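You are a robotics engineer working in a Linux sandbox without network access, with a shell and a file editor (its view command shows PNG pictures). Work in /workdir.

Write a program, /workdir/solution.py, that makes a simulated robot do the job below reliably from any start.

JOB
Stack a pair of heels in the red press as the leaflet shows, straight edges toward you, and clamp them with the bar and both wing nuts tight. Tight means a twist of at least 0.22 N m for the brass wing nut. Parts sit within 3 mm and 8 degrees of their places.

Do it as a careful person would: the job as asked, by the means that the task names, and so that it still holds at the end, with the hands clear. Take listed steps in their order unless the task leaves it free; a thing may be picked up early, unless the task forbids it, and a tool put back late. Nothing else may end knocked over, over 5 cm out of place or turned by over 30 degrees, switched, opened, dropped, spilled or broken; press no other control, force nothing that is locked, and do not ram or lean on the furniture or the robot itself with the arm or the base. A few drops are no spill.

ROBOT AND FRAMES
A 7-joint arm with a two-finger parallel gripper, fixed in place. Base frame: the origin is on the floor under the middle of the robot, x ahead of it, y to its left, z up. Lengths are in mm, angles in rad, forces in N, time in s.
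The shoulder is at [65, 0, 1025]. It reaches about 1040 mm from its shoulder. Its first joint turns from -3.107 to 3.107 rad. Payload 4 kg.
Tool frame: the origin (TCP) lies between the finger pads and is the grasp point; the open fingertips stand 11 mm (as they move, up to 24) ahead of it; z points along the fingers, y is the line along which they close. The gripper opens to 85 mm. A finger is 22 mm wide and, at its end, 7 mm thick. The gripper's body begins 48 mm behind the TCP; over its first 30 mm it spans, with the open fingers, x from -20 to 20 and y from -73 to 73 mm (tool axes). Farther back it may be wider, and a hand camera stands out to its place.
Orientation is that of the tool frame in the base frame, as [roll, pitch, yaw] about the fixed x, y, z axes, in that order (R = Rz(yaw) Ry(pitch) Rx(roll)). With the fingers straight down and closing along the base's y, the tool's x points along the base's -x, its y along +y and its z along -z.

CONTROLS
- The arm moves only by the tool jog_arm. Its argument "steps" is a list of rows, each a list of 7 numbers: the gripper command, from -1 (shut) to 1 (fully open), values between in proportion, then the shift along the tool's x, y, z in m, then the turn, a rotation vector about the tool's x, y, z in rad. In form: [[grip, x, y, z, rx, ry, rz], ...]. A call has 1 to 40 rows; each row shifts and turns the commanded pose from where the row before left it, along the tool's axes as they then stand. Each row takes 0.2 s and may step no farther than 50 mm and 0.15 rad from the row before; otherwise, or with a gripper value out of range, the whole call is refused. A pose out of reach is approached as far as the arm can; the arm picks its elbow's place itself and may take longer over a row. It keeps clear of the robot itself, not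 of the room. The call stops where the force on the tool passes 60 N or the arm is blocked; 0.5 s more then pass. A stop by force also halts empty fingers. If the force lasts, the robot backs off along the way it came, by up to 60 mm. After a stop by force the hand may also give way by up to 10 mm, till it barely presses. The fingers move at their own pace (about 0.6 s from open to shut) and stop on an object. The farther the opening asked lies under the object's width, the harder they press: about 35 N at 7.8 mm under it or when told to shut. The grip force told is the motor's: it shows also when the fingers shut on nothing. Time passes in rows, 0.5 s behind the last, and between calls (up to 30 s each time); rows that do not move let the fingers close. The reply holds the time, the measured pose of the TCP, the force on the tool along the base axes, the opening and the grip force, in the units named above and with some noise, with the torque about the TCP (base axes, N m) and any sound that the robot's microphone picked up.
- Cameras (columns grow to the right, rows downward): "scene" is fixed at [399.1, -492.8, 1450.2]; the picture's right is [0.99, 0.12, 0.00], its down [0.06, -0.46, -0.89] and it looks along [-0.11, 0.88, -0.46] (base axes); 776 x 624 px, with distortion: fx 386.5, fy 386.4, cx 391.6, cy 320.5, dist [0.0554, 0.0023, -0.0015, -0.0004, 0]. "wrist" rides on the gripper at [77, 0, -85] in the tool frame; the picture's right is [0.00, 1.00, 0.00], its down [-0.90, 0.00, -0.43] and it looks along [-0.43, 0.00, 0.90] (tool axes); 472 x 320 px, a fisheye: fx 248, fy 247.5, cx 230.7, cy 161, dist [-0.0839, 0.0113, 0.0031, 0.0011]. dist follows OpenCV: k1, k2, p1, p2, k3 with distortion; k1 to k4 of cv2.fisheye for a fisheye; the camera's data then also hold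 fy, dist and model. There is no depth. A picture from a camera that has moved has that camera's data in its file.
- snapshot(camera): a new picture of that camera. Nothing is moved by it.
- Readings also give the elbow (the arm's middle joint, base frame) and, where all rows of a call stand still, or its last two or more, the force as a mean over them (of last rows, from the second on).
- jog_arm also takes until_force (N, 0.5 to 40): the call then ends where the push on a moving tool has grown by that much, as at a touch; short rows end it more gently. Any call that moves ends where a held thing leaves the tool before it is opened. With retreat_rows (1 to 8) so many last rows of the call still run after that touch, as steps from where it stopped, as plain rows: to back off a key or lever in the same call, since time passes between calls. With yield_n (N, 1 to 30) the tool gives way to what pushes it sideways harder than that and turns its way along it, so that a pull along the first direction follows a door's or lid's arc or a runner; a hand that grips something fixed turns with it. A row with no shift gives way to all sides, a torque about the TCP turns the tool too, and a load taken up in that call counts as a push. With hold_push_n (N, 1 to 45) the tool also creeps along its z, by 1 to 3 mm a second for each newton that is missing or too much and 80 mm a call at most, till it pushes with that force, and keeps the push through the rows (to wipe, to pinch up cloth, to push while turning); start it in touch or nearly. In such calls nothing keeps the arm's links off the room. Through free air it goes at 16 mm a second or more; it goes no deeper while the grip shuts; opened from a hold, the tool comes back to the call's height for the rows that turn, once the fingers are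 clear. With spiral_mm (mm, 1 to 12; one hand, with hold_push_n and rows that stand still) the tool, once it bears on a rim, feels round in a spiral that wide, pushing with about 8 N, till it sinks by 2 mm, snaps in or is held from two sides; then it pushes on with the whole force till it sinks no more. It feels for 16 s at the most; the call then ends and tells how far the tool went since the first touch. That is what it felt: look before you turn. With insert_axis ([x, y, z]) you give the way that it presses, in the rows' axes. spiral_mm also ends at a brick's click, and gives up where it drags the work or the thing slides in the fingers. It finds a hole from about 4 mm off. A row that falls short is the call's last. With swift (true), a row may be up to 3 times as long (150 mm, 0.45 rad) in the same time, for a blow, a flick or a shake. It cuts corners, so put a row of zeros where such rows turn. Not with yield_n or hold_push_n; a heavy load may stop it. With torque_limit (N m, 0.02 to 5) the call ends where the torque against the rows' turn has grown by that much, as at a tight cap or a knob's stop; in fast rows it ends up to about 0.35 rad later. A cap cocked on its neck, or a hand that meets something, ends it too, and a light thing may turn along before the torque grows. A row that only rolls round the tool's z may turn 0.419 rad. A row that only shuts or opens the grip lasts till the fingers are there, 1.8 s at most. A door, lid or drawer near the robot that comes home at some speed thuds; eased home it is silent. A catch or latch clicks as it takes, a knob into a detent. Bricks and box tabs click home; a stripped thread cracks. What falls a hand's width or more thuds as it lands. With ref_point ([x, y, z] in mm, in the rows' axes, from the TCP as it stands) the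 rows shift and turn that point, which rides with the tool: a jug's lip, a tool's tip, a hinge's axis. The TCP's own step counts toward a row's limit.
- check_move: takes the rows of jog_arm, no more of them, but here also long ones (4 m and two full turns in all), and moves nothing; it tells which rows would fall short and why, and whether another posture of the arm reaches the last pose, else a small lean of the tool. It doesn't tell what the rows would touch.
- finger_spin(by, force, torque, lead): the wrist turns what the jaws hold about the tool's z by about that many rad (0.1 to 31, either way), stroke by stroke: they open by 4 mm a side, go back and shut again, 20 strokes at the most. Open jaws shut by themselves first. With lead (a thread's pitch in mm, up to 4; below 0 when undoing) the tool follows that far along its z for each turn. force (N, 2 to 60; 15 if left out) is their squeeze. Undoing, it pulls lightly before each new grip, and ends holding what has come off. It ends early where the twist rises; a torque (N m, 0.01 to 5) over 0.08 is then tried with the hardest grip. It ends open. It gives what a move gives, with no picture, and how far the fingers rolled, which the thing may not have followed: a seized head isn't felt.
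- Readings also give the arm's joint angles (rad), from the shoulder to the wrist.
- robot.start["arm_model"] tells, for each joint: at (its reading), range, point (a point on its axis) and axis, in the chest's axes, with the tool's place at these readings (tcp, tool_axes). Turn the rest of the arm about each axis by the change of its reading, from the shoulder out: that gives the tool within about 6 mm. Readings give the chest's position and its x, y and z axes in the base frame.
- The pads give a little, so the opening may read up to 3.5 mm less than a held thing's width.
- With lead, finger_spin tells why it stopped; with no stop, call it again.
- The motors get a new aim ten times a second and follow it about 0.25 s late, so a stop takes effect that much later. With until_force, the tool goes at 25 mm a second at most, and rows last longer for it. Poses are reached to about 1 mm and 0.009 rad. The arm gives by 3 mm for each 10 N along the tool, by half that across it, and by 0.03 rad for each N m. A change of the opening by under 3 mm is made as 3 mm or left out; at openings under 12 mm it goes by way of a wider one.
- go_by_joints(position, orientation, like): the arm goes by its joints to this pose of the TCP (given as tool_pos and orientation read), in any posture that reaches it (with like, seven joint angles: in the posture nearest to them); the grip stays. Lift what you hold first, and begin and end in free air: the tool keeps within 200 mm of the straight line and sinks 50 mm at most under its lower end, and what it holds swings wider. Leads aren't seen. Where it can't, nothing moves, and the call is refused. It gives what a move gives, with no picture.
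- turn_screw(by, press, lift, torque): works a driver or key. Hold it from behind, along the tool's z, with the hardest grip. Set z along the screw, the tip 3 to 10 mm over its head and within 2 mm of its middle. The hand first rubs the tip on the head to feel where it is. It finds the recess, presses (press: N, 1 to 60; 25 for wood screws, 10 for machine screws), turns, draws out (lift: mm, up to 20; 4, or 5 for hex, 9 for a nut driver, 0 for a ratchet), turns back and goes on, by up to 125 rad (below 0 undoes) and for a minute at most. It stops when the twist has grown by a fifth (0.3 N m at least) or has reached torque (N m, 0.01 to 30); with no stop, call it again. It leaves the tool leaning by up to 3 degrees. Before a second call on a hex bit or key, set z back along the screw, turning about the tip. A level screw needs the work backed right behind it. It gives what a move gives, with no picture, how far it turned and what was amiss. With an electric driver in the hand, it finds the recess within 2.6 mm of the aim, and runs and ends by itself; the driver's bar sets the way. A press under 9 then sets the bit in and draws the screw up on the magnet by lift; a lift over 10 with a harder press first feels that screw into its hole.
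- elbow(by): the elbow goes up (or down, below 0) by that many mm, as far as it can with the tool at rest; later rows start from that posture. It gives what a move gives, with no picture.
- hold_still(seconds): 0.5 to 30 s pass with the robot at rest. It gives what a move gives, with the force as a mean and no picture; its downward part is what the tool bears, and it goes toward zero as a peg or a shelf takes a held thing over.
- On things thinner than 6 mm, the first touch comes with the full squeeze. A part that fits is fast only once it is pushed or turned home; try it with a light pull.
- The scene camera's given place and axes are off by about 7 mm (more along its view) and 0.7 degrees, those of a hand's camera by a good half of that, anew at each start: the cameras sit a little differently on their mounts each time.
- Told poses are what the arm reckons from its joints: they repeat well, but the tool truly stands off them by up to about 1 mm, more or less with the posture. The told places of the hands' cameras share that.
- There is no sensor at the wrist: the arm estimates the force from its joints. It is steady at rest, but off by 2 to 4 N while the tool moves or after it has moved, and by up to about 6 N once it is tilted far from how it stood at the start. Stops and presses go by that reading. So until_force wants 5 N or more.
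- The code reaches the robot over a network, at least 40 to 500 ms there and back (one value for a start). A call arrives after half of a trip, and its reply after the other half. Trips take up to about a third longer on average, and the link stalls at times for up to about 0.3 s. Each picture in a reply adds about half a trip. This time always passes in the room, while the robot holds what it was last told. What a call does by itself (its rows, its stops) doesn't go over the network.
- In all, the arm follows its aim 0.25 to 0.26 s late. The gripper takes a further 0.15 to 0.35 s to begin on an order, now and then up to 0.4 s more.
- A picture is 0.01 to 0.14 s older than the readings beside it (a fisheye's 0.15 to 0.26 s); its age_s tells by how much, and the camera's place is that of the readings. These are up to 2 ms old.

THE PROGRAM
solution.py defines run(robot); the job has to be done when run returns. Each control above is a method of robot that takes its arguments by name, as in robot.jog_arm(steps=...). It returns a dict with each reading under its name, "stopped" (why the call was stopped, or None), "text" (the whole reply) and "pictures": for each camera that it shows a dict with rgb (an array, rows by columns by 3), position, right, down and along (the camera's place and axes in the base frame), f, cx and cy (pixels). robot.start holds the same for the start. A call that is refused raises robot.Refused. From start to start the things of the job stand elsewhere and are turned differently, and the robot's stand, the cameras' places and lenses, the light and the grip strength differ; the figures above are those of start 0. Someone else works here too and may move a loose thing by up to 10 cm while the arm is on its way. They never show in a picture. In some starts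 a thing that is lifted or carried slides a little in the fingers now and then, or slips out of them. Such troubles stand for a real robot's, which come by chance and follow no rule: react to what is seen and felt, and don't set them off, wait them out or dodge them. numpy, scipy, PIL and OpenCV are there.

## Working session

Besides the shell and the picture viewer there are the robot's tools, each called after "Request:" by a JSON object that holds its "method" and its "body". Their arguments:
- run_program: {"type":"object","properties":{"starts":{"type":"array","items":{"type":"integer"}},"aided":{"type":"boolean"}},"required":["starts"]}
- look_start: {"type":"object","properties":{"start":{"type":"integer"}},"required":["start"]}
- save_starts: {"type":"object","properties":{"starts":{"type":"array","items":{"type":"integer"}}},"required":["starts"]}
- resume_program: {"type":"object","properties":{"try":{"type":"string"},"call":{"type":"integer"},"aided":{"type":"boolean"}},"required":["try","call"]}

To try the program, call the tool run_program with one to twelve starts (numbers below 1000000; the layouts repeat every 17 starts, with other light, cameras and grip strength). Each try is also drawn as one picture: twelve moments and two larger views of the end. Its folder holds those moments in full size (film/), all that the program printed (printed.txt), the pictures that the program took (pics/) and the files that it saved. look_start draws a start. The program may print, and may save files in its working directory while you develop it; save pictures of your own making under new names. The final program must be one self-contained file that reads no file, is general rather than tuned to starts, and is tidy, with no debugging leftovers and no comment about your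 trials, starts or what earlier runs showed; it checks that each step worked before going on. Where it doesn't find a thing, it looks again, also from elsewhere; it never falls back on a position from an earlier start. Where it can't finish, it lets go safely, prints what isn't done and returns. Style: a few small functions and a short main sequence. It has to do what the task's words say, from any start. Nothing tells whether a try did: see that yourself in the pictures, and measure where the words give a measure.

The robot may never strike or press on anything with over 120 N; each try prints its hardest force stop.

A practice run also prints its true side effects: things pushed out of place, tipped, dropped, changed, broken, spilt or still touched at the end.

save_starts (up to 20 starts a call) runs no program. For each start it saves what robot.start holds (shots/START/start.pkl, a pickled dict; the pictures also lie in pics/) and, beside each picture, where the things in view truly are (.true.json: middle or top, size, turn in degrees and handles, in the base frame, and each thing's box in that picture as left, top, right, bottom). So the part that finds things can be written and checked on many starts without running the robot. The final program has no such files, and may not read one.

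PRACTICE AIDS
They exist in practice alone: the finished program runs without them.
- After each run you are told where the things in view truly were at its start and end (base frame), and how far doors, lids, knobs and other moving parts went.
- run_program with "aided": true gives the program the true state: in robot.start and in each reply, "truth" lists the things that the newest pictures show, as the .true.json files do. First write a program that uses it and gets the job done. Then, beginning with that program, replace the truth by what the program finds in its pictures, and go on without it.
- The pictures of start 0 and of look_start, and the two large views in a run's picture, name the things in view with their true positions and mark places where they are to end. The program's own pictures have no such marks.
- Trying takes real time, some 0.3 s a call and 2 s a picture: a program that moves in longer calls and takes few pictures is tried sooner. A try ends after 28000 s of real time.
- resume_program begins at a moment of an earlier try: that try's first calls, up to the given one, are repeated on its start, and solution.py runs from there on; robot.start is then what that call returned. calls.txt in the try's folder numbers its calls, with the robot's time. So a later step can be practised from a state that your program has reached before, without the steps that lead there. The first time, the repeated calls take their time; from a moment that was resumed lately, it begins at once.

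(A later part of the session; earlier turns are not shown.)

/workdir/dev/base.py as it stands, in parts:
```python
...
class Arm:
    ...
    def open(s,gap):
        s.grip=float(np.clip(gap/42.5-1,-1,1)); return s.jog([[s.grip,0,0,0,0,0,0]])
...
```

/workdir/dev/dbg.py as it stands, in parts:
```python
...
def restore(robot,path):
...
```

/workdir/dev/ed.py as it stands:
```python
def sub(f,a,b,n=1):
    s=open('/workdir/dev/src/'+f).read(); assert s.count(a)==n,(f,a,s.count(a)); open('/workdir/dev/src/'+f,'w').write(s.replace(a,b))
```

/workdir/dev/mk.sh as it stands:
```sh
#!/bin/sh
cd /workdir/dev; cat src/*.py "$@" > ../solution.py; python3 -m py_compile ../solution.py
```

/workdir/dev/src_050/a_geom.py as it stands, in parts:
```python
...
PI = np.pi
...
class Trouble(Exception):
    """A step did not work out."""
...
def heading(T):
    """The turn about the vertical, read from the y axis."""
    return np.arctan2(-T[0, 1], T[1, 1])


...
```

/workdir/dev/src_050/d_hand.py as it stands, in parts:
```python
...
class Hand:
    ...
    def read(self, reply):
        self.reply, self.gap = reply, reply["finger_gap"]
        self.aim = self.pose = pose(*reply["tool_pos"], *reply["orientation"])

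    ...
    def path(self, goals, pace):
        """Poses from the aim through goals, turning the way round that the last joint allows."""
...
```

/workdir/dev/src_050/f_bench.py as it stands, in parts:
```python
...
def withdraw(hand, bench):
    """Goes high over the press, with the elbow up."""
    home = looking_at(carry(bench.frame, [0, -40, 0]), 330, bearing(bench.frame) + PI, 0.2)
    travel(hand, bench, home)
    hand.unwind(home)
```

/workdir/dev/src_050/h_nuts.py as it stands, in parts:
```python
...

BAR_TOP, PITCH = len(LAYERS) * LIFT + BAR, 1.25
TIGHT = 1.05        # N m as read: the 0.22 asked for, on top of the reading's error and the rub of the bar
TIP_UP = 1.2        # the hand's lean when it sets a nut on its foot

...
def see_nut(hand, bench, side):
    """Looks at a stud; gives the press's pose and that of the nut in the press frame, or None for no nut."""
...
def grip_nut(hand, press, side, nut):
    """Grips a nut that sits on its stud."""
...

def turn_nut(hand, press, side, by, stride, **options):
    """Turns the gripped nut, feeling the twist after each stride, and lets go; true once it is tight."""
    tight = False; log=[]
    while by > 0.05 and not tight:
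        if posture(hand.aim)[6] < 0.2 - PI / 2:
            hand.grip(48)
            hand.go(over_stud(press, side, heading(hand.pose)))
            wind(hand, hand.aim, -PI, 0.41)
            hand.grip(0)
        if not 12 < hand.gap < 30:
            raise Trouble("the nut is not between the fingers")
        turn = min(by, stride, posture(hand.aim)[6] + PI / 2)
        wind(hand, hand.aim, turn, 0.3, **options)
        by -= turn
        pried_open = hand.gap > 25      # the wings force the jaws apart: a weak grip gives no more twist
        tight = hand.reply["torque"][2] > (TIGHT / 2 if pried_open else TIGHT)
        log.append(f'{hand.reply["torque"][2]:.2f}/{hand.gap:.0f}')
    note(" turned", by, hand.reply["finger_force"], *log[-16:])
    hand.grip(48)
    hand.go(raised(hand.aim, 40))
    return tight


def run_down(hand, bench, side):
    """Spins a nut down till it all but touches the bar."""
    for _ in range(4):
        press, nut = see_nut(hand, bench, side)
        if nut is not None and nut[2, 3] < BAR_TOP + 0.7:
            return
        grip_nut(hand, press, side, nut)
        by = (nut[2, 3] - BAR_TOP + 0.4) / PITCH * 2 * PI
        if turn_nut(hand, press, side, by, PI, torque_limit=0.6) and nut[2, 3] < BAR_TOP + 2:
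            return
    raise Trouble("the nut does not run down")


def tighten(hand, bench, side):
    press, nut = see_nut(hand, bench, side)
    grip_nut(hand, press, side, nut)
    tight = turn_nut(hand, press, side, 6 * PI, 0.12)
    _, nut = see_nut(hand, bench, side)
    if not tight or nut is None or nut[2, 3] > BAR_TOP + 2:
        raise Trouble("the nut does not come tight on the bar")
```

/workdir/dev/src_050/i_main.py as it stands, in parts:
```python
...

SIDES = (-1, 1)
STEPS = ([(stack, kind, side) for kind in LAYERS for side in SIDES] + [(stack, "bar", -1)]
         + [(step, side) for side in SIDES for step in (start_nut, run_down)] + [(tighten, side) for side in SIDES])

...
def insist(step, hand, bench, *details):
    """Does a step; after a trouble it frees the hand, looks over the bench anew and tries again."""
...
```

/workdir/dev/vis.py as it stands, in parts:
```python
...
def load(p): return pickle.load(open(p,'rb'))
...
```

```bash
cd /workdir/dev && cat > /tmp/e.py <<'EOF'
from ed import sub
f='src/h_nuts.py'
sub(f,'''TIGHT = 1.05        # N m as read: the 0.22 asked for, on top of the reading's error and the rub of the bar
''','''SNUG, TIGHT = 0.5, 1.05     # N m as read; tight is the 0.22 asked for, well over the reading's error and the rub
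''')
sub(f,'''TIP_UP = 1.2        # the''','''TIP_UP = 1.2                # the''')
sub(f,'''def turn_nut(hand, press, side, by, stride, **options):
    """Turns the gripped nut, feeling the twist after each stride, and lets go; true once it is tight."""''','''def turn_nut(hand, press, side, by, stride, twist, **options):
    """Turns the gripped nut, feeling after each stride, and lets go; true if it stopped at the given twist."""''')
sub(f,'''(TIGHT / 2 if pried_open else TIGHT)''','''min(twist, SNUG if pried_open else twist)''')
sub(f,'''by, PI, torque_limit=0.6)''','''by, PI, TIGHT, torque_limit=0.6)''')
s=open(f).read()
i=s.index('def tighten(')
s=s[:i]+'''def tighten(hand, bench, twist):
    """Brings both nuts to a twist by quarter turns, one after the other, so that the bar stays level."""
    reached = []
    for side in SIDES * 12:
        press, nut = see_nut(hand, bench, side)
        grip_nut(hand, press, side, nut)
        reached.append(turn_nut(hand, press, side, PI / 2, 0.12, twist) and nut[2, 3] < BAR_TOP + 2)
        if reached[-2:] == [True, True]:
            return
    raise Trouble("the nuts do not come tight on the bar")
'''
s=s.replace('min(twist, SNUG if pried_open else twist)','(SNUG if pried_open else twist)')
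s=s.replace('BAR_TOP, PITCH = len','SIDES = (-1, 1)\nBAR_TOP, PITCH = len')
open(f,'w').write(s)
f='src/i_main.py'
sub(f,'SIDES = (-1, 1)\n','')
sub(f,'[(tighten, side) for side in SIDES]','[(tighten, SNUG), (tighten, TIGHT)]')
EOF
python3 - <<'EOF'
import sys; sys.path.insert(0,'/workdir/dev')
exec(open('/tmp/e.py').read())
EOF
cat > e40.py <<'EOF'

CASES=['050_start126','044_start110','050_start117','049_start114']
def run(robot):
    def off(k): return np.linalg.norm(pickle.load(open('/workdir/runs/'+k+'/state_step13.pkl','rb'))['aim'][:3,3]-robot.start['tool_pos'])
    k=min(CASES,key=off); print(k,off(k))
    hand,bench=restore(robot,k+'/state_step13')
    for step,*d in STEPS[13:]:
        insist(step,hand,bench,*d)
    for side in SIDES:
        press,nut=see_nut(hand,bench,side)
    withdraw(hand,bench)
    print(*[l for l in open('notes.txt') if l.startswith('nut')])
EOF
./mk.sh dbg.py e40.py; cat src/a_geom.py src/b_view.py src/c_model.py
```

```text
"""Stack a pair of heels in the red press and clamp them with the bar and the two wing nuts.

Lengths are in mm and angles in rad. A pose is a 4 x 4 matrix, in the base frame unless named
otherwise. The press frame lies on the plate, x along the pins and y away from the robot.
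"""
from dataclasses import dataclass, replace
from itertools import product, takewhile

import cv2
import numpy as np
from scipy import ndimage
from scipy.optimize import least_squares
from scipy.spatial import ConvexHull
from scipy.spatial.transform import Rotation

PI = np.pi
inv = np.linalg.inv


class Trouble(Exception):
    """A step did not work out."""


# ---------------------------------------------------------------- poses

def pose(x=0.0, y=0.0, z=0.0, rx=0.0, ry=0.0, rz=0.0):
    T = np.eye(4)
    T[:3, :3] = Rotation.from_euler("xyz", [rx, ry, rz]).as_matrix()
    T[:3, 3] = x, y, z
    return T


def carry(T, points):
    return np.asarray(points, float) @ T[:3, :3].T + T[:3, 3]


def raised(T, by):
    return pose(z=by) @ T


def wrap(angle):
    return (angle + PI) % (2 * PI) - PI


def heading(T):
    """The turn about the vertical, read from the y axis."""
    return np.arctan2(-T[0, 1], T[1, 1])


def upright(T):
    """The frame at a pose whose z points straight up and whose x keeps its direction."""
    return pose(*T[:3, 3], rz=np.arctan2(T[1, 0], T[0, 0]))


def apart(A, B):
    """The horizontal distance of two poses."""
    return np.hypot(*(A - B)[:2, 3])


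def downward(yaw=0.0, lean=0.0):
    """Fingers down and closing along y, the camera toward -x; a lean above 0 lifts the camera."""
    return pose(rz=yaw) @ pose(ry=PI + lean)


# ---------------------------------------------------------------- pictures

class View:
    """A picture with its camera. `mount` corrects the told pose of the camera."""

    def __init__(self, picture, offset=0.0, mount=np.eye(4)):
        self.lens = picture
        self.rgb = ndimage.gaussian_filter(picture["rgb"].astype(np.float32), (0.5, 0.5, 0))
        self.told = np.eye(4)
        axes = np.transpose([picture["right"], picture["down"], picture["along"]])
        self.told[:3, :3] = Rotation.from_matrix(axes).as_matrix()
        self.told[:3, 3] = np.asarray(picture["position"]) - offset
        self.pose = self.told @ mount

    def project(self, points):
        lens, k = self.lens, self.lens["dist"]
        x, y, z = np.moveaxis(carry(inv(self.pose), points), -1, 0)
        if lens["model"] == "fisheye":
            radius = np.hypot(x, y) + 1e-9
            angle = np.minimum(np.arctan2(radius, z), 1.5)
            scale = angle * np.polyval([*k[3::-1], 1], angle ** 2) / radius
        else:
            z = np.maximum(z, 1e-3)
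            scale = np.polyval([k[1], k[0], 1], np.minimum((x * x + y * y) / z ** 2, 4)) / z
        return np.stack([lens["f"] * x * scale + lens["cx"], lens["fy"] * y * scale + lens["cy"]], -1)

    def sample(self, pixels):
        at = [pixels[..., 1], pixels[..., 0]]
        return np.stack([ndimage.map_coordinates(self.rgb[..., c], at, order=1, mode="nearest")
                         for c in range(3)], -1)

    def shows(self, pixels, past_fingers=False):
        """Which pixels lie in the picture and, if asked, clear of the open fingers."""
        rows, columns = self.rgb.shape[:2]
        u, v = pixels[..., 0], pixels[..., 1]
        good = (u > 2) & (u < columns - 3) & (v > 2) & (v < rows - 3)
        if self.lens["model"] == "fisheye":
            good &= np.hypot(u - self.lens["cx"], v - self.lens["cy"]) < 0.93 * self.lens["f"]
            if past_fingers:
                good &= (v < 0.58 * rows) | ((abs(u - self.lens["cx"]) < 0.12 * columns) & (v < 0.88 * rows))
        return good

    def flatten(self, frame, half, step):
        """The picture laid onto the xy plane of a frame, the part that it covers, and the cells' places."""
        x, y = np.meshgrid(*(np.arange(-h, h + step / 2, step) for h in half))
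        points = carry(frame, np.dstack([x, y, 0 * x]))
        pixels = self.project(points)
        return self.sample(pixels), self.shows(pixels, past_fingers=True), points


@dataclass
class Edges:
    """Points on a thing's edges with their outward normals, in the thing's frame.

    `step` is the change of colour on crossing outward (zero: any). `depth` is the height of the
    wall under the point, whose foot makes the outline wherever that wall faces the camera.
    `painted` marks the middle of a thin line, where the colour steps there and back.
    """
    points: np.ndarray
    normals: np.ndarray
    step: np.ndarray
    depth: np.ndarray
    painted: np.ndarray

    def __add__(self, other):
        return Edges(*(np.concatenate(pair) for pair in zip(vars(self).values(), vars(other).values())))

    def where(self, keep):
        return Edges(*(values[keep] for values in vars(self).values()))

    def seen(self, view, T):
        """The outline's points in the thing's frame, their pixels and their normals in the picture."""
        eye = (inv(T) @ view.pose)[:3, 3]
        facing = np.sum((eye - self.points) * self.normals, 1) > 0
        points = self.points - np.outer(facing * self.depth, [0, 0, 1])
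        pixels = view.project(carry(T, points))
        along = view.project(carry(T, points + 0.2 * np.cross([0, 0, 1], self.normals))) - pixels
        across = along[:, ::-1] * [-1, 1]
        return points, pixels, across / np.linalg.norm(across, axis=1, keepdims=True)


class Solid:
    """A thing of one colour made of convex pieces, seen by its silhouette and by the rim of its bore."""

    def __init__(self, pieces, bore, step):
        self.pieces, self.bore = pieces, bore
        self.points, self.step, self.painted = np.vstack(pieces), np.array([step], float), np.array([False])

    def seen(self, view, T):
        hulls = [ConvexHull(view.project(carry(T, piece))) for piece in self.pieces]
        points, normals = [], []
        for piece, hull in zip(self.pieces, hulls):
            for (a, b), line in zip(piece[hull.simplices], hull.equations):
                count = int(np.linalg.norm(b - a) / 1.5) + 1
                points += [a + (b - a) * (i + 0.5) / count for i in range(count)]
                normals += [line[:2]] * count
        pixels = view.project(carry(T, points))
        outside = np.min([(pixels @ h.equations[:, :2].T + h.equations[:, 2]).max(1) for h in hulls], 0) > -0.1
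        outline = np.array(points)[outside], pixels[outside], np.array(normals)[outside]
        eye = (inv(T) @ view.pose)[:3, 3]
        if eye[2] < np.hypot(*eye[:2]):
            return outline
        points, pixels, normals = self.bore.seen(view, T)
        return [np.vstack(pair) for pair in zip(outline, (points, pixels, -normals))]


def rim(corners, z=0.0, step=(0, 0, 0), depth=0.0, spacing=3.0, most=50, painted=False):
    """The edges of a polygon whose corners run counter-clockwise."""
    points, normals = [], []
    for a, b in zip(corners, np.roll(corners, -1, 0)):
        side = np.subtract(b, a)
        count = np.clip(round(np.hypot(*side) / spacing), 1, most)
        points += [[*(a + side * (i + 0.5) / count), z] for i in range(count)]
        normals += [np.array([side[1], -side[0], 0]) / np.hypot(*side)] * count
    return Edges(np.array(points), np.array(normals), np.tile(step, (len(points), 1)).astype(float),
                 np.full(len(points), float(depth)), np.full(len(points), painted))


def contrast(change, step):
    """How well changes of colour match the steps that are expected."""
    return np.where(step.any(-1), np.sum(change * step, -1), np.linalg.norm(change, axis=-1) / 1.7)


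def match(view, edges, T, reach):
    """Look up to `reach` pixels across each edge: the points, the pixels found and the normals."""
    points, pixels, normals = edges.seen(view, T)
    offsets = np.arange(-reach - 0.75, reach + 0.8, 0.25)
    colours = view.sample(pixels[:, None] + offsets[:, None] * normals[:, None])
    strength = contrast(colours[:, 4:] - colours[:, :-4], edges.step[:, None])
    strength, offsets = ndimage.gaussian_filter1d(strength, 1.5, axis=1), offsets[2:-2]
    strength = np.where(edges.painted[:, None], -4 * np.gradient(strength, axis=1), strength)
    peak = (strength[:, 1:-1] >= strength[:, :-2]) & (strength[:, 1:-1] > strength[:, 2:])
    merit = peak * strength[:, 1:-1] * np.exp(-0.5 * (offsets[1:-1] / reach) ** 2)
    best = merit.argmax(1) + 1
    before, top, after = (strength[np.arange(len(best)), best + i] for i in (-1, 0, 1))
    shift = offsets[best] + 0.125 * (before - after) / np.minimum(before - 2 * top + after, -1e-6)
    good = (merit.max(1) > 1.5) & view.shows(pixels)
    return points[good], (pixels + shift[:, None] * normals)[good], normals[good]


def misfit(view, T, points, pixels, normals):
    return np.sum((view.project(carry(T, points)) - pixels) * normals, 1)


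def softened(errors, usual):
    """Errors with those far beyond the usual size cut down."""
    return np.sign(errors) * usual * np.sqrt(np.log1p((errors / usual) ** 2))


def refine(view, edges, T, slack, reaches=(4, 2, 1.5), least=0.5):
    """Fits a pose to a picture; `slack` is how far it may be off along and about its upright frame's axes.

    Returns the pose and the share of the edges in view that agree with it; the `least` share counts as in view.
    """
    frame, tilt, scaled = upright(T), inv(upright(T)) @ T, np.zeros(6)

    def moved(s):
        return frame @ pose(*s * slack) @ tilt

    for reach in reaches:
        found = match(view, edges, moved(scaled), reach)
        scaled = least_squares(lambda s: np.r_[softened(misfit(view, moved(s), *found), 0.25 * reach), s],
                               scaled, xtol=1e-3, ftol=1e-3).x
    T = moved(scaled)
    in_view = view.shows(edges.seen(view, T)[1]).sum()
    return T, np.sum(abs(misfit(view, T, *found)) < 0.7) / max(in_view, least * len(edges.points))



# ---------------------------------------------------------------- the things

PLATE, LIFT, BAR, HUB = 12.0, 8.0, 12.0, 8.5      # thicknesses, and the radius of a nut's hub
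HEEL_X, STUD_X = 39.0, 96.0                       # where heels and studs stand on the plate
PIN_TOP, STUD_TOP = 31.0, 52.0
LAYERS = {"cream": 30.0, "orange": 28.5, "brown": 27.0, "black": 25.5}   # radii, lowest lift first
WING = np.array([(7, 2.8), (11.7, 2.8), (18.9, 11), (18.9, 18.3), (16.6, 20.8), (11.5, 20.6), (6.8, 10)])
STOCK = [*LAYERS, *LAYERS, "bar", "nut", "nut"]
TENT = [(0, 0), (96, 265), (193, 0)]              # a standing leaflet, seen from its side

# Colours against the bench top, as logarithms: brightness, red over green, green over blue.
COLOURS = {"bench": (0, 0, 0), "shade": (-0.3, 0, 0), "press": (-0.33, 0.64, 0.03),
           "cream": (0.3, 0.09, 0.22), "orange": (-0.2, 0.45, 0.54), "brown": (-0.55, 0.33, 0.17),
           "black": (-0.83, 0, -0.04), "bar": (0.28, -0.04, -0.04), "nut": (-0.15, 0.19, 0.72)}
BRIGHTER, GREENER, BLUER = np.full(3, 1 / 3), np.array([0, 1.0, 0]), np.array([-0.7, 0, 0.7])


def box(x, y):
    return np.array([(x, -y), (x, y), (-x, y), (-x, -y)], float)


def circle(x, y, radius, count=12):
    angles = PI / 6 + np.arange(count) * 2 * PI / count
    return np.c_[x + radius * np.cos(angles), y + radius * np.sin(angles)]


def heel(radius, grown=0.0):
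    """The outline of a lift: the origin between its holes, the straight edge toward -y."""
    angles, corner = np.linspace(0, PI, 25), 0.936 * radius + grown
    back = np.c_[np.cos(angles), np.sin(angles)] * (radius + grown) + [0, 2]
    return np.vstack([back, [(-corner, -27 - grown), (corner, -27 - grown)]])


def prism(outline, low, high):
    return np.array([(*corner, z) for corner in outline for z in (low, high)])


def join(edges):
    return sum(edges[1:], edges[0])


@dataclass
class Model:
    """A kind of part: the outlines that it may show from above, points on its faces, and its edges."""
    outlines: list
    body: np.ndarray
    edges: object


def flat_part(outline, thickness, hole_x, hole_radius):
    holes = [rim(circle(x, 0, hole_radius), thickness, BRIGHTER) for x in (-hole_x, hole_x)]
    sides = rim(outline, thickness, depth=thickness, spacing=4, most=14)
    body = prism([*outline, *sides.points[:, :2], *sides.points[::2, :2] * [1, 0.3]], 0, thickness)
    return Model([outline], body, join([sides, *holes]))


def wing_nut():
    """Its frame stands under the hub, z up the bore and x along the wings."""
    wings = [prism(WING * [side, 1], -1.6, 1.6)[:, [0, 2, 1]] for side in (-1, 1)]
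    solid = Solid([prism(circle(0, 0, HUB - 0.2, 16), 0, 10), *wings], rim(circle(0, 0, 4.2, 16), 10), BLUER)
    half = np.vstack([(HUB, 0), WING[1:]]) - [0, 10]
    quarter = np.array([(19, 2), (9, 3), (4, HUB)])
    upright = np.vstack([quarter, quarter[::-1] * [-1, 1], -quarter, quarter[::-1] * [1, -1]])
    return Model([np.vstack([half * [1, -1], -half[::-1]]), upright], solid.points, solid)


MODELS = {**{kind: flat_part(heel(radius), LIFT, 13, 2.4) for kind, radius in LAYERS.items()},
          "bar": flat_part(box(113, 17), BAR, STUD_X, 5.15), "nut": wing_nut()}
PLATE_EDGES = join([rim(box(124.9, 49.9), -2.2, GREENER, 7, spacing=6)]
                   + [rim(circle(x, y, 5.1, 6), 3.1, -GREENER, spacing=2) for x, y in box(111, 37)])
EMPTY_PRESS = join([PLATE_EDGES] + [rim(heel(30, 1.7) + [x, 0], 0, GREENER, painted=True) for x in (-HEEL_X, HEEL_X)])
PRESS_BODIES = ([prism(box(125, 50), -PLATE, 0)] + [prism(circle(x, y, 6, 6), 0, 4) for x, y in box(111, 37)]
                + [prism(box(15, 2) + [side * HEEL_X, 0], 0, PIN_TOP) for side in (-1, 1)]
                + [prism(circle(side * STUD_X, 0, 4.5, 6), 0, STUD_TOP) for side in (-1, 1)])Traceback (most recent call last):
  File "<stdin>", line 2, in <module>
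  File "<string>", line 3, in <module>
  File "/workdir/dev/ed.py", line 2, in sub
    s=open('/workdir/dev/src/'+f).read(); assert s.count(a)==n,(f,a,s.count(a)); open('/workdir/dev/src/'+f,'w').write(s.replace(a,b))
      ~~~~^^^^^^^^^^^^^^^^^^^^^^^
FileNotFoundError: [Errno 2] No such file or directory: '/workdir/dev/src/src/h_nuts.py'
```

Request:
{"method": "resume_program", "body": {"try": "044_start110", "call": 554}}

```text
start 110: the program ran to its end; ended at 1233 s after 117 calls; force stops 0; side effects: none; picture: runs/053_start110/film.png
truly, at the start (base frame, mm): cream heel lift middle [571.0, 147.0, 744.0], turned -26.0 degrees; cream heel lift middle [411.0, -111.0, 744.0], turned -177.0 degrees; orange heel lift middle [310.0, -70.0, 744.0], turned 32.0 degrees; orange heel lift middle [576.0, 264.0, 744.0], turned 96.0 degrees; brown heel lift middle [369.0, 82.0, 744.0], turned -62.0 degrees; brown heel lift middle [443.0, -198.0, 744.0], turned -160.0 degrees; black top piece middle [523.0, -106.0, 744.0], turned -112.0 degrees; black top piece middle [442.0, 326.0, 744.0], turned 88.0 degrees; press bar middle [287.0, 267.0, 746.0], turned -90.0 degrees; brass wing nut middle [325.0, -1.0, 748.0], turned -169.0 degrees; brass wing nut middle [392.0, 174.0, 748.0], turned 48.0 degrees; heel leaflet middle [742.0, 105.0, 873.0], turned -90.0 degrees; red lasting pin middle [428.0, 598.0, 764.0], turned -90.0 degrees; red lasting pin middle [393.0, 598.0, 764.0], turned -90.0 degrees; red lasting pin middle [428.0, 630.0, 764.0], turned -90.0 degrees; steel shank middle [493.0, 630.0, 762.0], turned -90.0 degrees
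truly, at the end (base frame, mm): cream heel lift middle [471.0, 65.0, 756.0], turned -90.0 degrees; orange heel lift middle [470.0, 66.0, 764.0], turned -89.0 degrees; orange heel lift middle [470.0, 144.0, 764.0], turned -90.0 degrees; brown heel lift middle [469.0, 143.0, 772.0], turned -90.0 degrees; brown heel lift middle [469.0, 65.0, 772.0], turned -89.0 degrees; black top piece middle [469.0, 65.0, 780.0], turned -90.0 degrees; black top piece middle [468.0, 144.0, 780.0], turned -90.0 degrees; press bar middle [468.0, 106.0, 790.0], turned -90.0 degrees; brass wing nut middle [468.0, 9.0, 807.0], turned -145.0 degrees; brass wing nut middle [468.0, 201.0, 806.0], turned 10.0 degrees; heel leaflet middle [742.0, 105.0, 873.0], turned -90.0 degrees
044_start110 0.9499544911441131
 turned 10.45 32.2 0.32/16 0.45/16 0.35/16 0.52/16 0.68/16 0.66/16 0.59/16 0.69/17 0.70/17 0.68/17 0.67/17 0.73/17 0.67/17 0.93/17
 turned 18.25 32.1 0.16/17 0.11/16 0.14/16 0.51/16 1.21/17
nut -1 0.84 [-95.99   0.24  43.94   0.    -0.     1.39] 1071.8
 nut -1 0.86 [-95.95   0.17  42.68   0.     0.    99.76] 1166.4
 nut 1 0.77 [ 95.84  -0.13  43.89   0.     0.   126.9 ] 1184.2
 nut 1 0.77 [ 95.87  -0.14  43.95  -0.    -0.   124.33] 1205.0
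 nut -1 0.83 [-95.93   0.11  42.71  -0.    -0.    99.95] 1214.2
 nut 1 0.77 [ 95.85  -0.13  43.97  -0.    -0.   124.22] 1223.2
```

Request:
{"method": "resume_program", "body": {"try": "050_start126", "call": 553}}

```text
start 126: the program ran to its end; ended at 1151 s after 101 calls; force stops 0; side effects: none; picture: runs/054_start126/film.png
truly, at the start (base frame, mm): cream heel lift middle [332.0, 704.0, 744.0], turned 66.0 degrees; cream heel lift middle [485.0, 154.0, 744.0], turned 65.0 degrees; orange heel lift middle [414.0, 232.0, 744.0], turned 31.0 degrees; orange heel lift middle [288.0, 594.0, 744.0], turned -28.0 degrees; brown heel lift middle [184.0, 697.0, 744.0], turned -39.0 degrees; brown heel lift middle [529.0, 336.0, 744.0], turned 122.0 degrees; black top piece middle [571.0, 242.0, 744.0], turned -164.0 degrees; black top piece middle [495.0, 524.0, 744.0], turned 176.0 degrees; press bar middle [273.0, 406.0, 746.0], turned -27.0 degrees; brass wing nut middle [389.0, 645.0, 748.0], turned 118.0 degrees; brass wing nut middle [539.0, 437.0, 748.0], turned -35.0 degrees
truly, at the end (base frame, mm): cream heel lift middle [428.0, 450.0, 756.0], turned -44.0 degrees; cream heel lift middle [372.0, 506.0, 756.0], turned -45.0 degrees; orange heel lift middle [427.0, 449.0, 764.0], turned -45.0 degrees; orange heel lift middle [372.0, 505.0, 764.0], turned -45.0 degrees; brown heel lift middle [427.0, 449.0, 772.0], turned -45.0 degrees; brown heel lift middle [371.0, 505.0, 772.0], turned -45.0 degrees; black top piece middle [426.0, 448.0, 780.0], turned -45.0 degrees; black top piece middle [370.0, 504.0, 780.0], turned -45.0 degrees; press bar middle [398.0, 475.0, 790.0], turned -45.0 degrees; brass wing nut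 middle [466.0, 408.0, 806.0], turned -58.0 degrees; brass wing nut middle [330.0, 544.0, 806.0], turned 45.0 degrees; heel leaflet middle [592.0, 669.0, 873.0], turned -45.0 degrees
050_start126 0.8583826427170113
 turned 14.77 28.6 0.24/17 0.25/17 0.16/17 0.17/17 0.12/17 0.18/17 0.21/17 -0.03/17 0.02/17 0.25/17 0.10/17 -0.03/16 -0.03/16 0.32
 turned 16.21 27.9 0.60/16 0.57/16 0.56/16 0.62/16 0.59/16 0.62/16 0.65/17 0.63/17 0.57/17 0.79/17 0.67/17 0.81/17 0.72/17 0.96/17
nut -1 0.85 [-95.93   0.22  43.9    0.    -0.   106.89] 1015.5
 nut -1 0.74 [-95.95   0.15  43.25   0.    -0.    89.8 ] 1066.2
 nut 1 0.83 [ 95.89   0.16  43.92  -0.     0.   105.78] 1082.9
 nut 1 0.78 [ 95.88   0.21  43.51  -0.     0.   167.24] 1123.9
 nut -1 0.76 [-95.93   0.15  43.37   0.    -0.    89.94] 1132.6
 nut 1 0.77 [ 95.89   0.13  43.44  -0.     0.   167.1 ] 1141.3
```

```bash
cd /workdir/dev && sed -i "s#sub(f,#sub(f[4:],#" /tmp/e.py && PYTHONPATH=/workdir/dev python3 /tmp/e.py && ./mk.sh dbg.py e40.py && grep -n "SNUG" ../solution.py
```

```text
1132:SNUG, TIGHT = 0.5, 1.05     # N m as read; tight is the 0.22 asked for, well over the reading's error and the rub
1250:        tight = hand.reply["torque"][2] > (SNUG if pried_open else twist)
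1286:         + [(step, side) for side in SIDES for step in (start_nut, run_down)] + [(tighten, SNUG), (tighten, TIGHT)])
```

Request:
{"method": "resume_program", "body": {"try": "044_start110", "call": 554}}

```text
start 110: the program ran to its end; ended at 1318 s after 168 calls; force stops 0; side effects: none; picture: runs/055_start110/film.png
truly, at the start (base frame, mm): cream heel lift middle [571.0, 147.0, 744.0], turned -26.0 degrees; cream heel lift middle [411.0, -111.0, 744.0], turned -177.0 degrees; orange heel lift middle [310.0, -70.0, 744.0], turned 32.0 degrees; orange heel lift middle [576.0, 264.0, 744.0], turned 96.0 degrees; brown heel lift middle [369.0, 82.0, 744.0], turned -62.0 degrees; brown heel lift middle [443.0, -198.0, 744.0], turned -160.0 degrees; black top piece middle [523.0, -106.0, 744.0], turned -112.0 degrees; black top piece middle [442.0, 326.0, 744.0], turned 88.0 degrees; press bar middle [287.0, 267.0, 746.0], turned -90.0 degrees; brass wing nut middle [325.0, -1.0, 748.0], turned -169.0 degrees; brass wing nut middle [392.0, 174.0, 748.0], turned 48.0 degrees; heel leaflet middle [742.0, 105.0, 873.0], turned -90.0 degrees; red lasting pin middle [428.0, 598.0, 764.0], turned -90.0 degrees; red lasting pin middle [393.0, 598.0, 764.0], turned -90.0 degrees; red lasting pin middle [428.0, 630.0, 764.0], turned -90.0 degrees; steel shank middle [493.0, 630.0, 762.0], turned -90.0 degrees
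truly, at the end (base frame, mm): cream heel lift middle [471.0, 65.0, 756.0], turned -90.0 degrees; orange heel lift middle [470.0, 66.0, 764.0], turned -90.0 degrees; orange heel lift middle [470.0, 144.0, 764.0], turned -90.0 degrees; brown heel lift middle [470.0, 143.0, 772.0], turned -90.0 degrees; brown heel lift middle [469.0, 65.0, 772.0], turned -89.0 degrees; black top piece middle [469.0, 65.0, 780.0], turned -90.0 degrees; black top piece middle [469.0, 144.0, 780.0], turned -90.0 degrees; press bar middle [468.0, 106.0, 790.0], turned -90.0 degrees; brass wing nut middle [468.0, 9.0, 806.0], turned 90.0 degrees; brass wing nut middle [468.0, 201.0, 806.0], turned 160.0 degrees; heel leaflet middle [742.0, 105.0, 873.0], turned -90.0 degrees
044_start110 0.8661493987655536
 turned 0.01 31.7 0.14/17 0.20/17 0.18/17 0.12/17 0.11/17 0.01/17 0.08/17 0.16/17 0.23/17 0.28/17 0.13/17 0.10/17 0.16/17
 turned 0.01 32.1 0.11/17 0.24/17 0.13/17 0.20/17 0.15/17 0.11/17 0.13/17 0.19/17 0.18/17 0.14/17 0.24/17 0.18/17 0.25/17
 turned 0.01 32.1 0.19/17 0.26/17 0.21/17 0.21/17 0.12/17 0.15/17 0.08/17 0.11/17 0.11/17 0.01/17 0.04/17 -0.02/17 0.02/17
 turned 0.37 32.0 0.12/17 0.11/17 0.02/17 0.25/17 -0.04/17 0.02/17 0.06/16 -0.08/16 0.33/16 1.01/17
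 turned 0.85 31.5 0.17/17 0.08/16 0.06/16 0.34/16 0.44/16 0.59/16
 turned 0.01 31.6 0.22/17 0.12/16 0.13/16 0.50/16 0.50/16 0.55/16 0.50/16 0.58/16 0.56/16 0.70/16 0.71/16 0.79/16 0.69/17
 turned 0.97 31.3 0.24/17 0.16/16 0.13/16 0.34/16 1.11/18
 turned 0.25 32.4 0.27/17 0.24/16 0.15/16 0.48/16 0.93/16 0.78/17 0.82/17 1.00/17 0.97/17 0.92/17 1.11/18
nut -1 0.82 [-96.     0.24  43.96   0.    -0.     1.42] 1071.8
 nut 1 0.79 [ 95.91  -0.09  43.95  -0.    -0.   126.3 ] 1098.3
 nut -1 0.8 [-95.98   0.11  43.96  -0.    -0.    93.5 ] 1128.3
 nut 1 0.83 [95.83 -0.07 43.5  -0.    0.   37.54] 1165.7
 nut -1 0.81 [-95.93   0.22  43.24   0.    -0.     4.62] 1195.2
 nut -1 0.75 [-95.9    0.26  43.28  -0.     0.    -8.28] 1226.9
 nut 1 0.81 [95.92 -0.08 43.39 -0.    0.    0.59] 1253.4
 nut -1 0.81 [-95.86   0.17  43.02  -0.    -0.   113.  ] 1275.4
 nut -1 0.75 [-95.87   0.17  42.9    0.     0.    69.79] 1300.9
 nut 1 0.82 [95.98 -0.07 43.76  0.    0.   -0.08] 1310.0
```

Request:
{"method": "resume_program", "body": {"try": "050_start126", "call": 553}}

```text
start 126: the program ran to its end; ended at 1225 s after 150 calls; force stops 0; side effects: none; picture: runs/056_start126/film.png
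truly, at the start (base frame, mm): cream heel lift middle [332.0, 704.0, 744.0], turned 66.0 degrees; cream heel lift middle [485.0, 154.0, 744.0], turned 65.0 degrees; orange heel lift middle [414.0, 232.0, 744.0], turned 31.0 degrees; orange heel lift middle [288.0, 594.0, 744.0], turned -28.0 degrees; brown heel lift middle [184.0, 697.0, 744.0], turned -39.0 degrees; brown heel lift middle [529.0, 336.0, 744.0], turned 122.0 degrees; black top piece middle [571.0, 242.0, 744.0], turned -164.0 degrees; black top piece middle [495.0, 524.0, 744.0], turned 176.0 degrees; press bar middle [273.0, 406.0, 746.0], turned -27.0 degrees; brass wing nut middle [389.0, 645.0, 748.0], turned 118.0 degrees; brass wing nut middle [539.0, 437.0, 748.0], turned -35.0 degrees
truly, at the end (base frame, mm): cream heel lift middle [428.0, 450.0, 756.0], turned -44.0 degrees; cream heel lift middle [372.0, 506.0, 756.0], turned -45.0 degrees; orange heel lift middle [427.0, 449.0, 764.0], turned -45.0 degrees; orange heel lift middle [372.0, 505.0, 764.0], turned -45.0 degrees; brown heel lift middle [427.0, 449.0, 772.0], turned -45.0 degrees; brown heel lift middle [371.0, 505.0, 772.0], turned -45.0 degrees; black top piece middle [426.0, 448.0, 780.0], turned -45.0 degrees; black top piece middle [370.0, 504.0, 780.0], turned -45.0 degrees; press bar middle [398.0, 476.0, 790.0], turned -45.0 degrees; brass wing nut middle [466.0, 408.0, 806.0], turned -45.0 degrees; brass wing nut middle [330.0, 544.0, 806.0], turned 21.0 degrees; heel leaflet middle [592.0, 669.0, 873.0], turned -45.0 degrees
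050_start126 0.8583826427170113
 turned 0.01 27.8 0.25/17 0.15/17 0.09/17 0.00/17 0.15/17 0.05/17 0.04/17 0.09/17 0.14/17 0.13/17 0.18/17 0.26/17 0.07/17
 turned 0.01 28.0 0.20/17 0.25/17 0.02/17 0.27/17 0.25/17 0.06/17 0.11/17 0.42/17 0.31/17 0.26/17 0.13/17 0.14/17 0.22/17
 turned 0.01 27.6 0.22/17 0.06/17 0.15/17 0.23/17 0.00/17 0.19/17 0.30/17 0.35/17 0.26/17 0.07/17 0.22/17 0.19/17 0.16/17
 turned 0.73 28.1 0.17/17 0.06/17 0.09/17 -0.05/17 -0.07/16 0.12/16 0.60/17
 turned 0.97 27.5 0.17/17 0.11/16 0.16/16 0.47/16 0.89/17
 turned 0.25 27.5 0.17/17 0.14/16 0.20/16 0.20/16 0.74/17 1.01/17 0.95/17 1.02/18 1.00/18 1.04/18 1.09/19
 turned 0.97 27.7 0.06/17 0.00/16 0.07/16 0.38/16 1.24/18
nut -1 0.85 [-95.93   0.22  43.9    0.    -0.   106.89] 1015.5
 nut 1 0.83 [ 95.84   0.19  43.85   0.    -0.   106.1 ] 1051.1
 nut -1 0.74 [-95.97   0.18  43.8    0.    -0.    16.53] 1081.5
 nut 1 0.78 [95.94  0.26 43.72  0.    0.   17.31] 1107.1
 nut -1 0.83 [-95.93   0.12  43.49  -0.    -0.   109.22] 1132.2
 nut -1 0.82 [-95.92   0.19  43.57  -0.     0.   105.49] 1160.8
 nut 1 0.83 [95.95  0.27 43.59 -0.   -0.    0.31] 1183.5
 nut -1 0.83 [-95.89   0.15  43.33  -0.     0.    65.69] 1207.0
 nut 1 0.77 [95.95  0.25 43.67  0.    0.   -0.46] 1216.0
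```

```bash
cd /workdir/dev && cat src/e_press.py src/f_bench.py
```

```text
# ---------------------------------------------------------------- finding the press

def stencil(outline, step, margin):
    """A kernel that gives the mean inside an outline less the mean of a band around it."""
    size = int((np.hypot(*outline.T).max() + margin) / step) + 2
    inside = np.zeros((2 * size + 1,) * 2, np.uint8)
    cv2.fillPoly(inside, [np.round((outline / step + size) * 16).astype(np.int32)], 1, shift=4)
    band = (ndimage.distance_transform_edt(1 - inside) * step <= margin) & (inside == 0)
    return (inside / inside.sum() - band / band.sum()).astype(np.float32)


def spots(likeness, outlines, points, margin, turns, least):
    """Where one of some outlines fits a map of likeness: (score, pose) pairs, the best first."""
    step, likeness = np.linalg.norm(points[0, 1] - points[0, 0]), likeness.astype(np.float32)
    scores = np.max([[cv2.filter2D(likeness, -1, stencil(outline @ pose(rz=turn)[:2, :2].T, step, margin),
                                   borderType=cv2.BORDER_CONSTANT) for turn in turns] for outline in outlines], 0)
    best, zero = scores.max(0), np.arctan2(*(points[0, 1] - points[0, 0])[1::-1])
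    peaks = np.argwhere((best == ndimage.maximum_filter(best, int(30 / step))) & (best > least))
    found = [(best[i, j], pose(*points[i, j], rz=zero + turns[scores[:, i, j].argmax()])) for i, j in peaks]
    return sorted(found, key=lambda spot: -spot[0])


def red_plates(views, heights):
    """Red rectangles of the plate's size in some pictures, the best first, turned to face the robot."""
    found = []
    for view, z in product(views, heights):
        rgb, seen, points = view.flatten(pose(400, 0, z), (600, 900), 6)
        tones = np.log(rgb + 4)
        red, green, blue = np.moveaxis(tones - np.median((tones - tones[..., 1:2])[seen], 0), -1, 0)
        likeness = np.clip((red - green - 1.5 * abs(green - blue) - 0.15) / 0.25, 0, 1) * seen
        found += spots(likeness, [box(125, 50)], points, 20, np.arange(0, PI, PI / 36), 0.35)
    found = [T for _, T in sorted(found, key=lambda spot: -spot[0])]
    return [T @ pose(rz=PI * (np.cos(heading(T) + PI / 2 - bearing(T)) < 0)) for T in found]


def see_press(view, guesses):
    """The pose of the empty press, if one of the guesses holds."""
    for guess in guesses:
        T, _ = refine(view, PLATE_EDGES, guess, [10, 10, 15, 0, 0, 0.1], (9, 6, 3))
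        both_ways = [refine(view, EMPTY_PRESS, T @ pose(rz=turn), [3, 3, 5, 0, 0, 0.03]) for turn in (0, PI)]
        press, share = max(both_ways, key=lambda found: found[1])
        if share > 0.7:
            return press
    return None


def find_press(hand):
    """Looks from above at whatever might be the press, and then all round."""
    level = 750.0     # a first guess of a workbench's height
    leads = [T[:3, 3] for T in red_plates(map(View, hand.robot.start["pictures"].values()), [level])[:4]]
    leads += [SHOULDER + [520 * np.cos(a), 520 * np.sin(a), level - SHOULDER[2]] for a in (0.7, 0, -0.7, 1.4)]
    for lead in leads:
        goal = looking_at([*lead[:2], level], 400, bearing(pose(*lead)) + PI, 0.2)
        if in_reach(goal) and hand.unwind(goal):
            view = hand.look()
            press = see_press(view, red_plates([view], level + np.arange(-80, 81, 20))[:4])
            if press is not None:
                return press
    raise Trouble("the red press was not found")


def fit_mount(sightings, press):
    """The correction of the hand camera, and the press's pose, that agree best with all pictures."""
    doubt = np.array([4, 4, 6, 0.007, 0.007, 0.007, 30, 30, 30, 0.1])

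    def errors(scaled):
        x = scaled * doubt
        for view, _ in sightings:
            view.pose = view.told @ pose(*x[:6])
        T = press @ pose(*x[6:9], rz=x[9])
        return np.concatenate([3 * scaled, *(misfit(view, T, *found) for view, found in sightings)])

    x = least_squares(errors, np.zeros(10)).x * doubt
    return pose(*x[:6]), press @ pose(*x[6:9], rz=x[9])


def calibrate(hand, press):
    """Looks at the press from all sides to learn how the hand camera sits; gives the press's pose."""
    sightings = []
    for x, distance, turn, lean in ((0, 330, 0, 0.3), (-70, 210, 0, 0.45), (70, 210, 0, 0), (40, 190, -1.2, 0),
                                    (0, 210, -2.3, 0), (0, 230, -1.2, 0.4), (0, 230, 1.2, 0.4),
                                    (0, 210, 2.3, 0), (-40, 190, 1.2, 0)):
        goal = looking_at(carry(press, [x, 0, 0]), distance, bearing(press) + PI + turn, lean)
        if in_reach(goal):
            hand.go(goal)
            view = hand.look()
            seen = see_press(view, [press])
            if seen is not None:
                found = match(view, EMPTY_PRESS, seen, 1.5)
                sightings.append((view, [values[abs(misfit(view, seen, *found)) < 0.8] for values in found]))
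                hand.mount, press = fit_mount(sightings, press)
    if len(sightings) < 4:
        raise Trouble("the press is not seen well enough")
    return press


# ---------------------------------------------------------------- what lies on the bench

@dataclass(eq=False)
class Part:
    """`share` tells how much of its outline was found in the picture."""
    kind: str
    pose: np.ndarray
    share: float = 1.0

    @property
    def corners(self):
        return carry(self.pose, MODELS[self.kind].body)

    @property
    def middle(self):
        return carry(self.pose, [0, 0, MODELS[self.kind].body[:, 2].max() / 2])

    @property
    def on_its_side(self):
        return self.kind == "nut" and self.pose[2, 2] < 0.7

    @property
    def place(self):
        """The frame that it rests on."""
        if self.kind != "nut":
            return self.pose
        frame = upright(self.pose @ pose(z=10 * self.on_its_side))
        return raised(frame, self.corners[:, 2].min() - frame[2, 3])


def likenesses(rgb, grey):
    """For each name of COLOURS, how likely each cell is to show it."""
    red, green, blue = np.moveaxis(np.log((rgb + 4) / (grey + 4)), -1, 0)
    tones = np.dstack([(red + green + blue) / 3, red - green, green - blue])
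    doubt = np.array([np.sum(((tones - colour) / [0.2, 0.12, 0.12]) ** 2, -1) for colour in COLOURS.values()])
    odds = np.exp(doubt.min(0) - doubt)
    return dict(zip(COLOURS, odds / odds.sum(0)))


def fits(view, kind, guesses, slack, **options):
    """Parts fitted to a picture from each of some guesses, the best first."""
    parts = [Part(kind, *refine(view, MODELS[kind].edges, guess, slack(guess), **options)) for guess in guesses]
    return sorted(parts, key=lambda part: -part.share)


def resting(guess):
    """How far the pose of a part that rests on the bench may be off."""
    return [4, 4, 0.2, 0, 0.1 * (guess[2, 2] < 0.7), 0.15]


def askew(guess):
    return [5, 5, 6, 0.2, 0.2, 0.15]


def lying_at(place):
    """A nut on its side lies level, has rolled onto one of its wings, or has dipped onto both."""
    return [place @ pose(z=HUB * np.cos(dip), rx=PI / 2 + dip) @ pose(z=-10, rz=roll)
            for roll, dip in ((0, 0), (-0.37, 0), (0.37, 0), (0, 0.51))]


def postures(part):
    return [Part(part.kind, T) for T in (lying_at(part.place) if part.on_its_side else [part.place])]


def guesses_at(kind, spot):
    """The poses that a part may have whose outline shows at a spot."""
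    under = spot @ pose(z=-LIFT)
    if kind == "bar":
        return [under @ pose(x) for x in range(-24, 25, 8)]
    places = [under @ pose(rz=turn) for turn in (0, 0.3, -0.3, PI)]
    return [T for place in places for T in (place, *lying_at(place))] if kind == "nut" else places


def distance(points, corners):
    """About how far the nearest of some points lies outside a convex body."""
    faces = ConvexHull(corners).equations
    return (points @ faces[:, :3].T + faces[:, 3]).max(1).min()


class Bench:
    """The press and what lies or stands round it.

    `frame` is the press frame, let down to the bench. Parts of the `fallen` kinds may lie anywhere and anyhow.
    `misses` are the tool poses at which a grasp has failed.
    """
    MIDDLE, HALF, CELL = (-55, 50), (410, 275), 2.5      # the stretch of bench that is searched

    def __init__(self, press):
        self.press, self.frame = press, raised(press, -PLATE)
        self.loose, self.placed, self.fallen, self.misses = [], [], set(), []
        self.columns = self.MIDDLE[0] + np.arange(-self.HALF[0], self.HALF[0] + 1, self.CELL)
        self.paper_from, self.leaflets = np.full(len(self.columns), np.inf), []

    def local(self, T):
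        return (inv(self.frame) @ T)[:3, 3]

    def bears(self, part):
        """Whether a part lies flat on the bench."""
        return self.local(part.place)[2] < 3 and part.place[2, 2] > 0.998

    def room(self, points, but=None):
        """How far some points stay from everything on the bench, up to 40."""
        unseen = prism(box(100, self.HALF[1]) + self.MIDDLE - [self.HALF[0] + 100, 0], -PLATE, 50)
        bodies = [carry(self.press, body) for body in [*PRESS_BODIES, unseen]] + self.leaflets
        bodies += [part.corners for part in self.loose + self.placed if part is not but]
        near = [points[np.all((body.min(0) - 40 < points) & (points < body.max(0) + 40), 1)] for body in bodies]
        return min([40 if points[:, 2].min() > self.frame[2, 3] - 2.5 else 0]
                   + [distance(some, body) for some, body in zip(near, bodies) if len(some)])

    def colours(self, view):
        """A picture as maps of the bench: the likenesses, the cells beside the plate, and the cells' places."""
        rgb, seen, points = view.flatten(self.frame @ pose(*self.MIDDLE, LIFT), self.HALF, self.CELL)
        x, y, _ = np.moveaxis(carry(inv(self.frame), points), -1, 0)
        ray = view.pose[:3, 3] - points
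        seen &= ray[..., 2] > 0.62 * np.linalg.norm(ray, axis=-1)
        bare = (abs(x) > 124) | (abs(y) > 49)
        maps = likenesses(rgb, np.median(rgb[seen & bare & (y < 175)], 0))
        return {name: likeness * seen for name, likeness in maps.items()}, bare, points

    def see_leaflets(self, view):
        """The leaflets stand behind the press like tents; finds their front feet."""
        maps, _, points = self.colours(view)
        y = carry(inv(self.frame), points)[..., 1]
        white = ndimage.binary_closing((maps["bar"] > 0.6) & (y > 120) & (self.columns < 320), np.ones((5, 5)))
        paper = ndimage.binary_opening(white, np.ones((4, 12)))
        self.paper_from = np.minimum(self.paper_from, np.where(paper, y, np.inf).min(0))
        feet = self.paper_from < ndimage.minimum_filter1d(self.paper_from, 49) + 8
        runs, count = ndimage.label(ndimage.binary_dilation(feet, np.ones(25)))
        self.leaflets = []
        for foot in (feet & (runs == run + 1) for run in range(count)):
            if foot.sum() > 20:
                line = np.polyfit(self.columns[foot], self.paper_from[foot], 1)
                self.leaflets.append(carry(self.frame, [(x, np.polyval(line, x) + y, z)
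                                                        for x in self.columns[foot][[0, -1]] for y, z in TENT]))

    def explains(self, view, kind, point):
        """Whether what shows at a point is a part that is in the press already, or a print on a leaflet."""
        ray = np.linspace(point, view.pose[:3, 3], 100)
        return (any(np.linalg.norm(ray - part.middle, axis=1).min() < 14 for part in self.placed if part.kind == kind)
                or any(distance(ray, leaflet) < -12 for leaflet in self.leaflets))

    def absurd(self, part):
        """Whether a part, as it was fitted, would stand on its head or lie inside the bench, plate or stack."""
        bodies = [carry(self.press, PRESS_BODIES[0])] + [placed.corners for placed in self.placed]
        return (part.pose[2, 2] < -0.7 or self.local(part.pose)[2] < -8
                or any(distance(part.corners + [0, 0, 3], body) < -2 for body in bodies))

    def fit_fallen(self, view, kind, spot):
        """The fit of a part that may lie on or lean against something."""
        ray = (view.pose - spot)[:3, 3] / (view.pose - spot)[2, 3]
        tilts = [(0, 0)] if kind == "nut" else [(0, 0), (0.45, 0), (-0.45, 0), (0, 0.45), (0, -0.45)]
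        guesses = [guess for height, (rx, ry) in product((0, 12, 21, 30, 52), tilts)
                   for guess in guesses_at(kind, pose(*ray * height) @ spot @ pose(rx=rx, ry=ry))]
        rough = [part.pose for part in fits(view, kind, guesses, askew, reaches=(7, 3)) if not self.absurd(part)]
        part = min(fits(view, kind, rough[:8] or [spot], askew), key=self.absurd)
        return replace(part, pose=pose(*ray * max(0, self.frame[2, 3] - part.corners[:, 2].min())) @ part.pose)

    def sight(self, view):
        """The loose parts that a picture shows."""
        maps, bare, points = self.colours(view)
        for kind, model in MODELS.items():
            turns = np.arange(0, PI, PI / 45) if kind == "bar" else np.arange(0, 2 * PI, PI / 12)
            found = spots(maps[kind] * (bare | (kind in self.fallen)), model.outlines, points, 8, turns, 0.3)
            for spot in [spot for _, spot in found if not self.explains(view, kind, spot[:3, 3])][:4]:
                part = fits(view, kind, guesses_at(kind, spot), resting)[0]
                if kind in self.fallen and (part.share < 0.85 or self.absurd(part)):
                    other = self.fit_fallen(view, kind, spot)
                    part = other if other.share > part.share + 0.1 or self.absurd(part) else part
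                if part.share > 0.6 and not self.explains(view, kind, part.middle):
                    yield part

    def refit(self, view, part):
        guesses = [posture.pose for posture in postures(part)]
        return fits(view, part.kind, guesses, resting if self.bears(part) else askew)[0]

    def add(self, part):
        """Enters a part that was seen, in the stead of what was thought to lie there."""
        self.loose = [old for old in self.loose
                      if np.hypot(*(old.middle - part.middle)[:2]) > 22 and not old.kind == part.kind == "bar"] + [part]

    def take_stock(self, sightings):
        """Enters the surest of some sightings as the loose parts; true if all parts are accounted for."""
        self.loose = []
        for part in sorted(sightings, key=lambda part: part.share):
            self.add(part)
        wanted = {kind: STOCK.count(kind) - sum(part.kind == kind for part in self.placed) for kind in MODELS}
        self.loose = [part for kind in MODELS
                      for part in [part for part in self.loose[::-1] if part.kind == kind][:wanted[kind]]]
        return sum(part.share > 0.7 for part in self.loose) == sum(wanted.values())


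# ---------------------------------------------------------------- getting about

HEIGHTS = (125, 110, 95, 80, 65, 50)      # of the TCP over the bench; the first clears all but the leaflets


def route(bench, start, goal):
    """Way points high over the bench: in from its edge and the leaflets, round with the fingers down, and across."""
    def high(T):
        return raised(T, max(0, HEIGHTS[0] - bench.local(T)[2]))

    def inward(T):
        y = bench.local(T)[1]
        return pose(*bench.frame[:3, 1] * (np.clip(y, -110, 80) - y)) @ T

    start, end = high(start), high(goal)
    if abs(wrap(heading(start) - heading(end))) < 0.2:
        ways = [inward(start), inward(end)] if apart(start, end) > 40 else []
    else:
        x, y, z = bench.local(inward(start))
        turns = [[pose(*carry(bench.frame, [x * s, y * s, z])) @ downward(heading(T)) for T in (start, end)]
                 for s in np.linspace(1, 0, 6)]
        ways = [inward(start), *next((turn for turn in turns if all(map(in_reach, turn))), turns[-1]), inward(end)]
    return [start] + [T for T, last in zip(ways + [end], [start] + ways) if not np.allclose(T, last)]


def let_down(hand, bench, poses):
    """A row of poses, as low as the hand and its load stay clear, and with gentle slopes."""
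    points = np.vstack([hand_points(hand.gap), hand.load.corners])

    def at(T, height):
        return raised(T, height - bench.local(T)[2])

    def lowest(T):
        clear = takewhile(lambda h: in_reach(at(T, h)) and bench.room(carry(at(T, h), points)) > 12, HEIGHTS)
        return min(clear, default=HEIGHTS[0])

    heights, index = np.array([lowest(T) for T in poses]), np.arange(len(poses))
    return [at(T, np.max(heights - 30 * np.maximum(abs(index - i) - 1, 0))) for i, T in enumerate(poses)]


def travel(hand, bench, goal):
    """Goes to a pose over the top of things; a load is carried no higher than it needs to be."""
    ways = route(bench, hand.aim, goal)
    if not hand.load:
        return hand.go(*ways, *([] if np.allclose(ways[-1], goal) else [goal]))
    across = let_down(hand, bench, hand.path(ways, 25)[len(hand.path(ways[:1], 25)) - 1:])
    hand.complete(hand.path(across[:1], 40) + across + between(across[-1], goal, 0, 25))


def survey(hand, bench):
    """Looks over the bench afresh from above, and from further places while a part is missing."""
    hand.opening, sightings = 85, []
    home = looking_at(bench.frame[:3, 3], 360, heading(bench.frame) - PI / 2, 0.2)
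    for i, (x, y) in enumerate([(-190, -90), (-190, 100), (170, 100), (170, -90), (0, -170), (310, -140),
                                (310, 200), (0, 120), (-280, 200), (-360, -100)]):
        goal = looking_at(carry(bench.frame, [x, y, 0]), 360, heading(bench.frame) - PI / 2, 0.2)
        travel(hand, bench, next(filter(in_reach, between(home, goal, 0, 15)[::-1]), home))
        view = hand.look()
        if i in (1, 2):
            bench.see_leaflets(view)
        sightings += bench.sight(view)
        if bench.take_stock(sightings) and i >= 3:
            break


def withdraw(hand, bench):
    """Goes high over the press, with the elbow up."""
    home = looking_at(carry(bench.frame, [0, -40, 0]), 330, bearing(bench.frame) + PI, 0.2)
    travel(hand, bench, home)
    hand.unwind(home)
```

```bash
cd /workdir/dev && grep "KEEP step11" ../runs/044_start110/notes.txt ../runs/050_start117/notes.txt && cat > e41.py <<'EOF'

CASES=['044_start110','050_start117']
def run(robot):
    def off(k): return np.linalg.norm(pickle.load(open('/workdir/runs/'+k+'/state_step11.pkl','rb'))['aim'][:3,3]-robot.start['tool_pos'])
    k=min(CASES,key=off); print(k,off(k))
    hand,bench=restore(robot,k+'/state_step11')
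    for i in range(7):
        press,nut=see_nut(hand,bench,-1)
        print(round(nut[2,3],2),round(np.degrees(heading(nut))%180),end=' ')
        grip_nut(hand,press,-1,nut)
        if turn_nut(hand,press,-1,PI/2,0.12,TIGHT): break
    press,nut=see_nut(hand,bench,-1)
    print(round(nut[2,3],2),round(np.degrees(heading(nut))%180))
    withdraw(hand,bench)
EOF
./mk.sh dbg.py e41.py
```

```text
../runs/044_start110/notes.txt:KEEP step11 418 791.8
../runs/050_start117/notes.txt:KEEP step11 490 868.9
```

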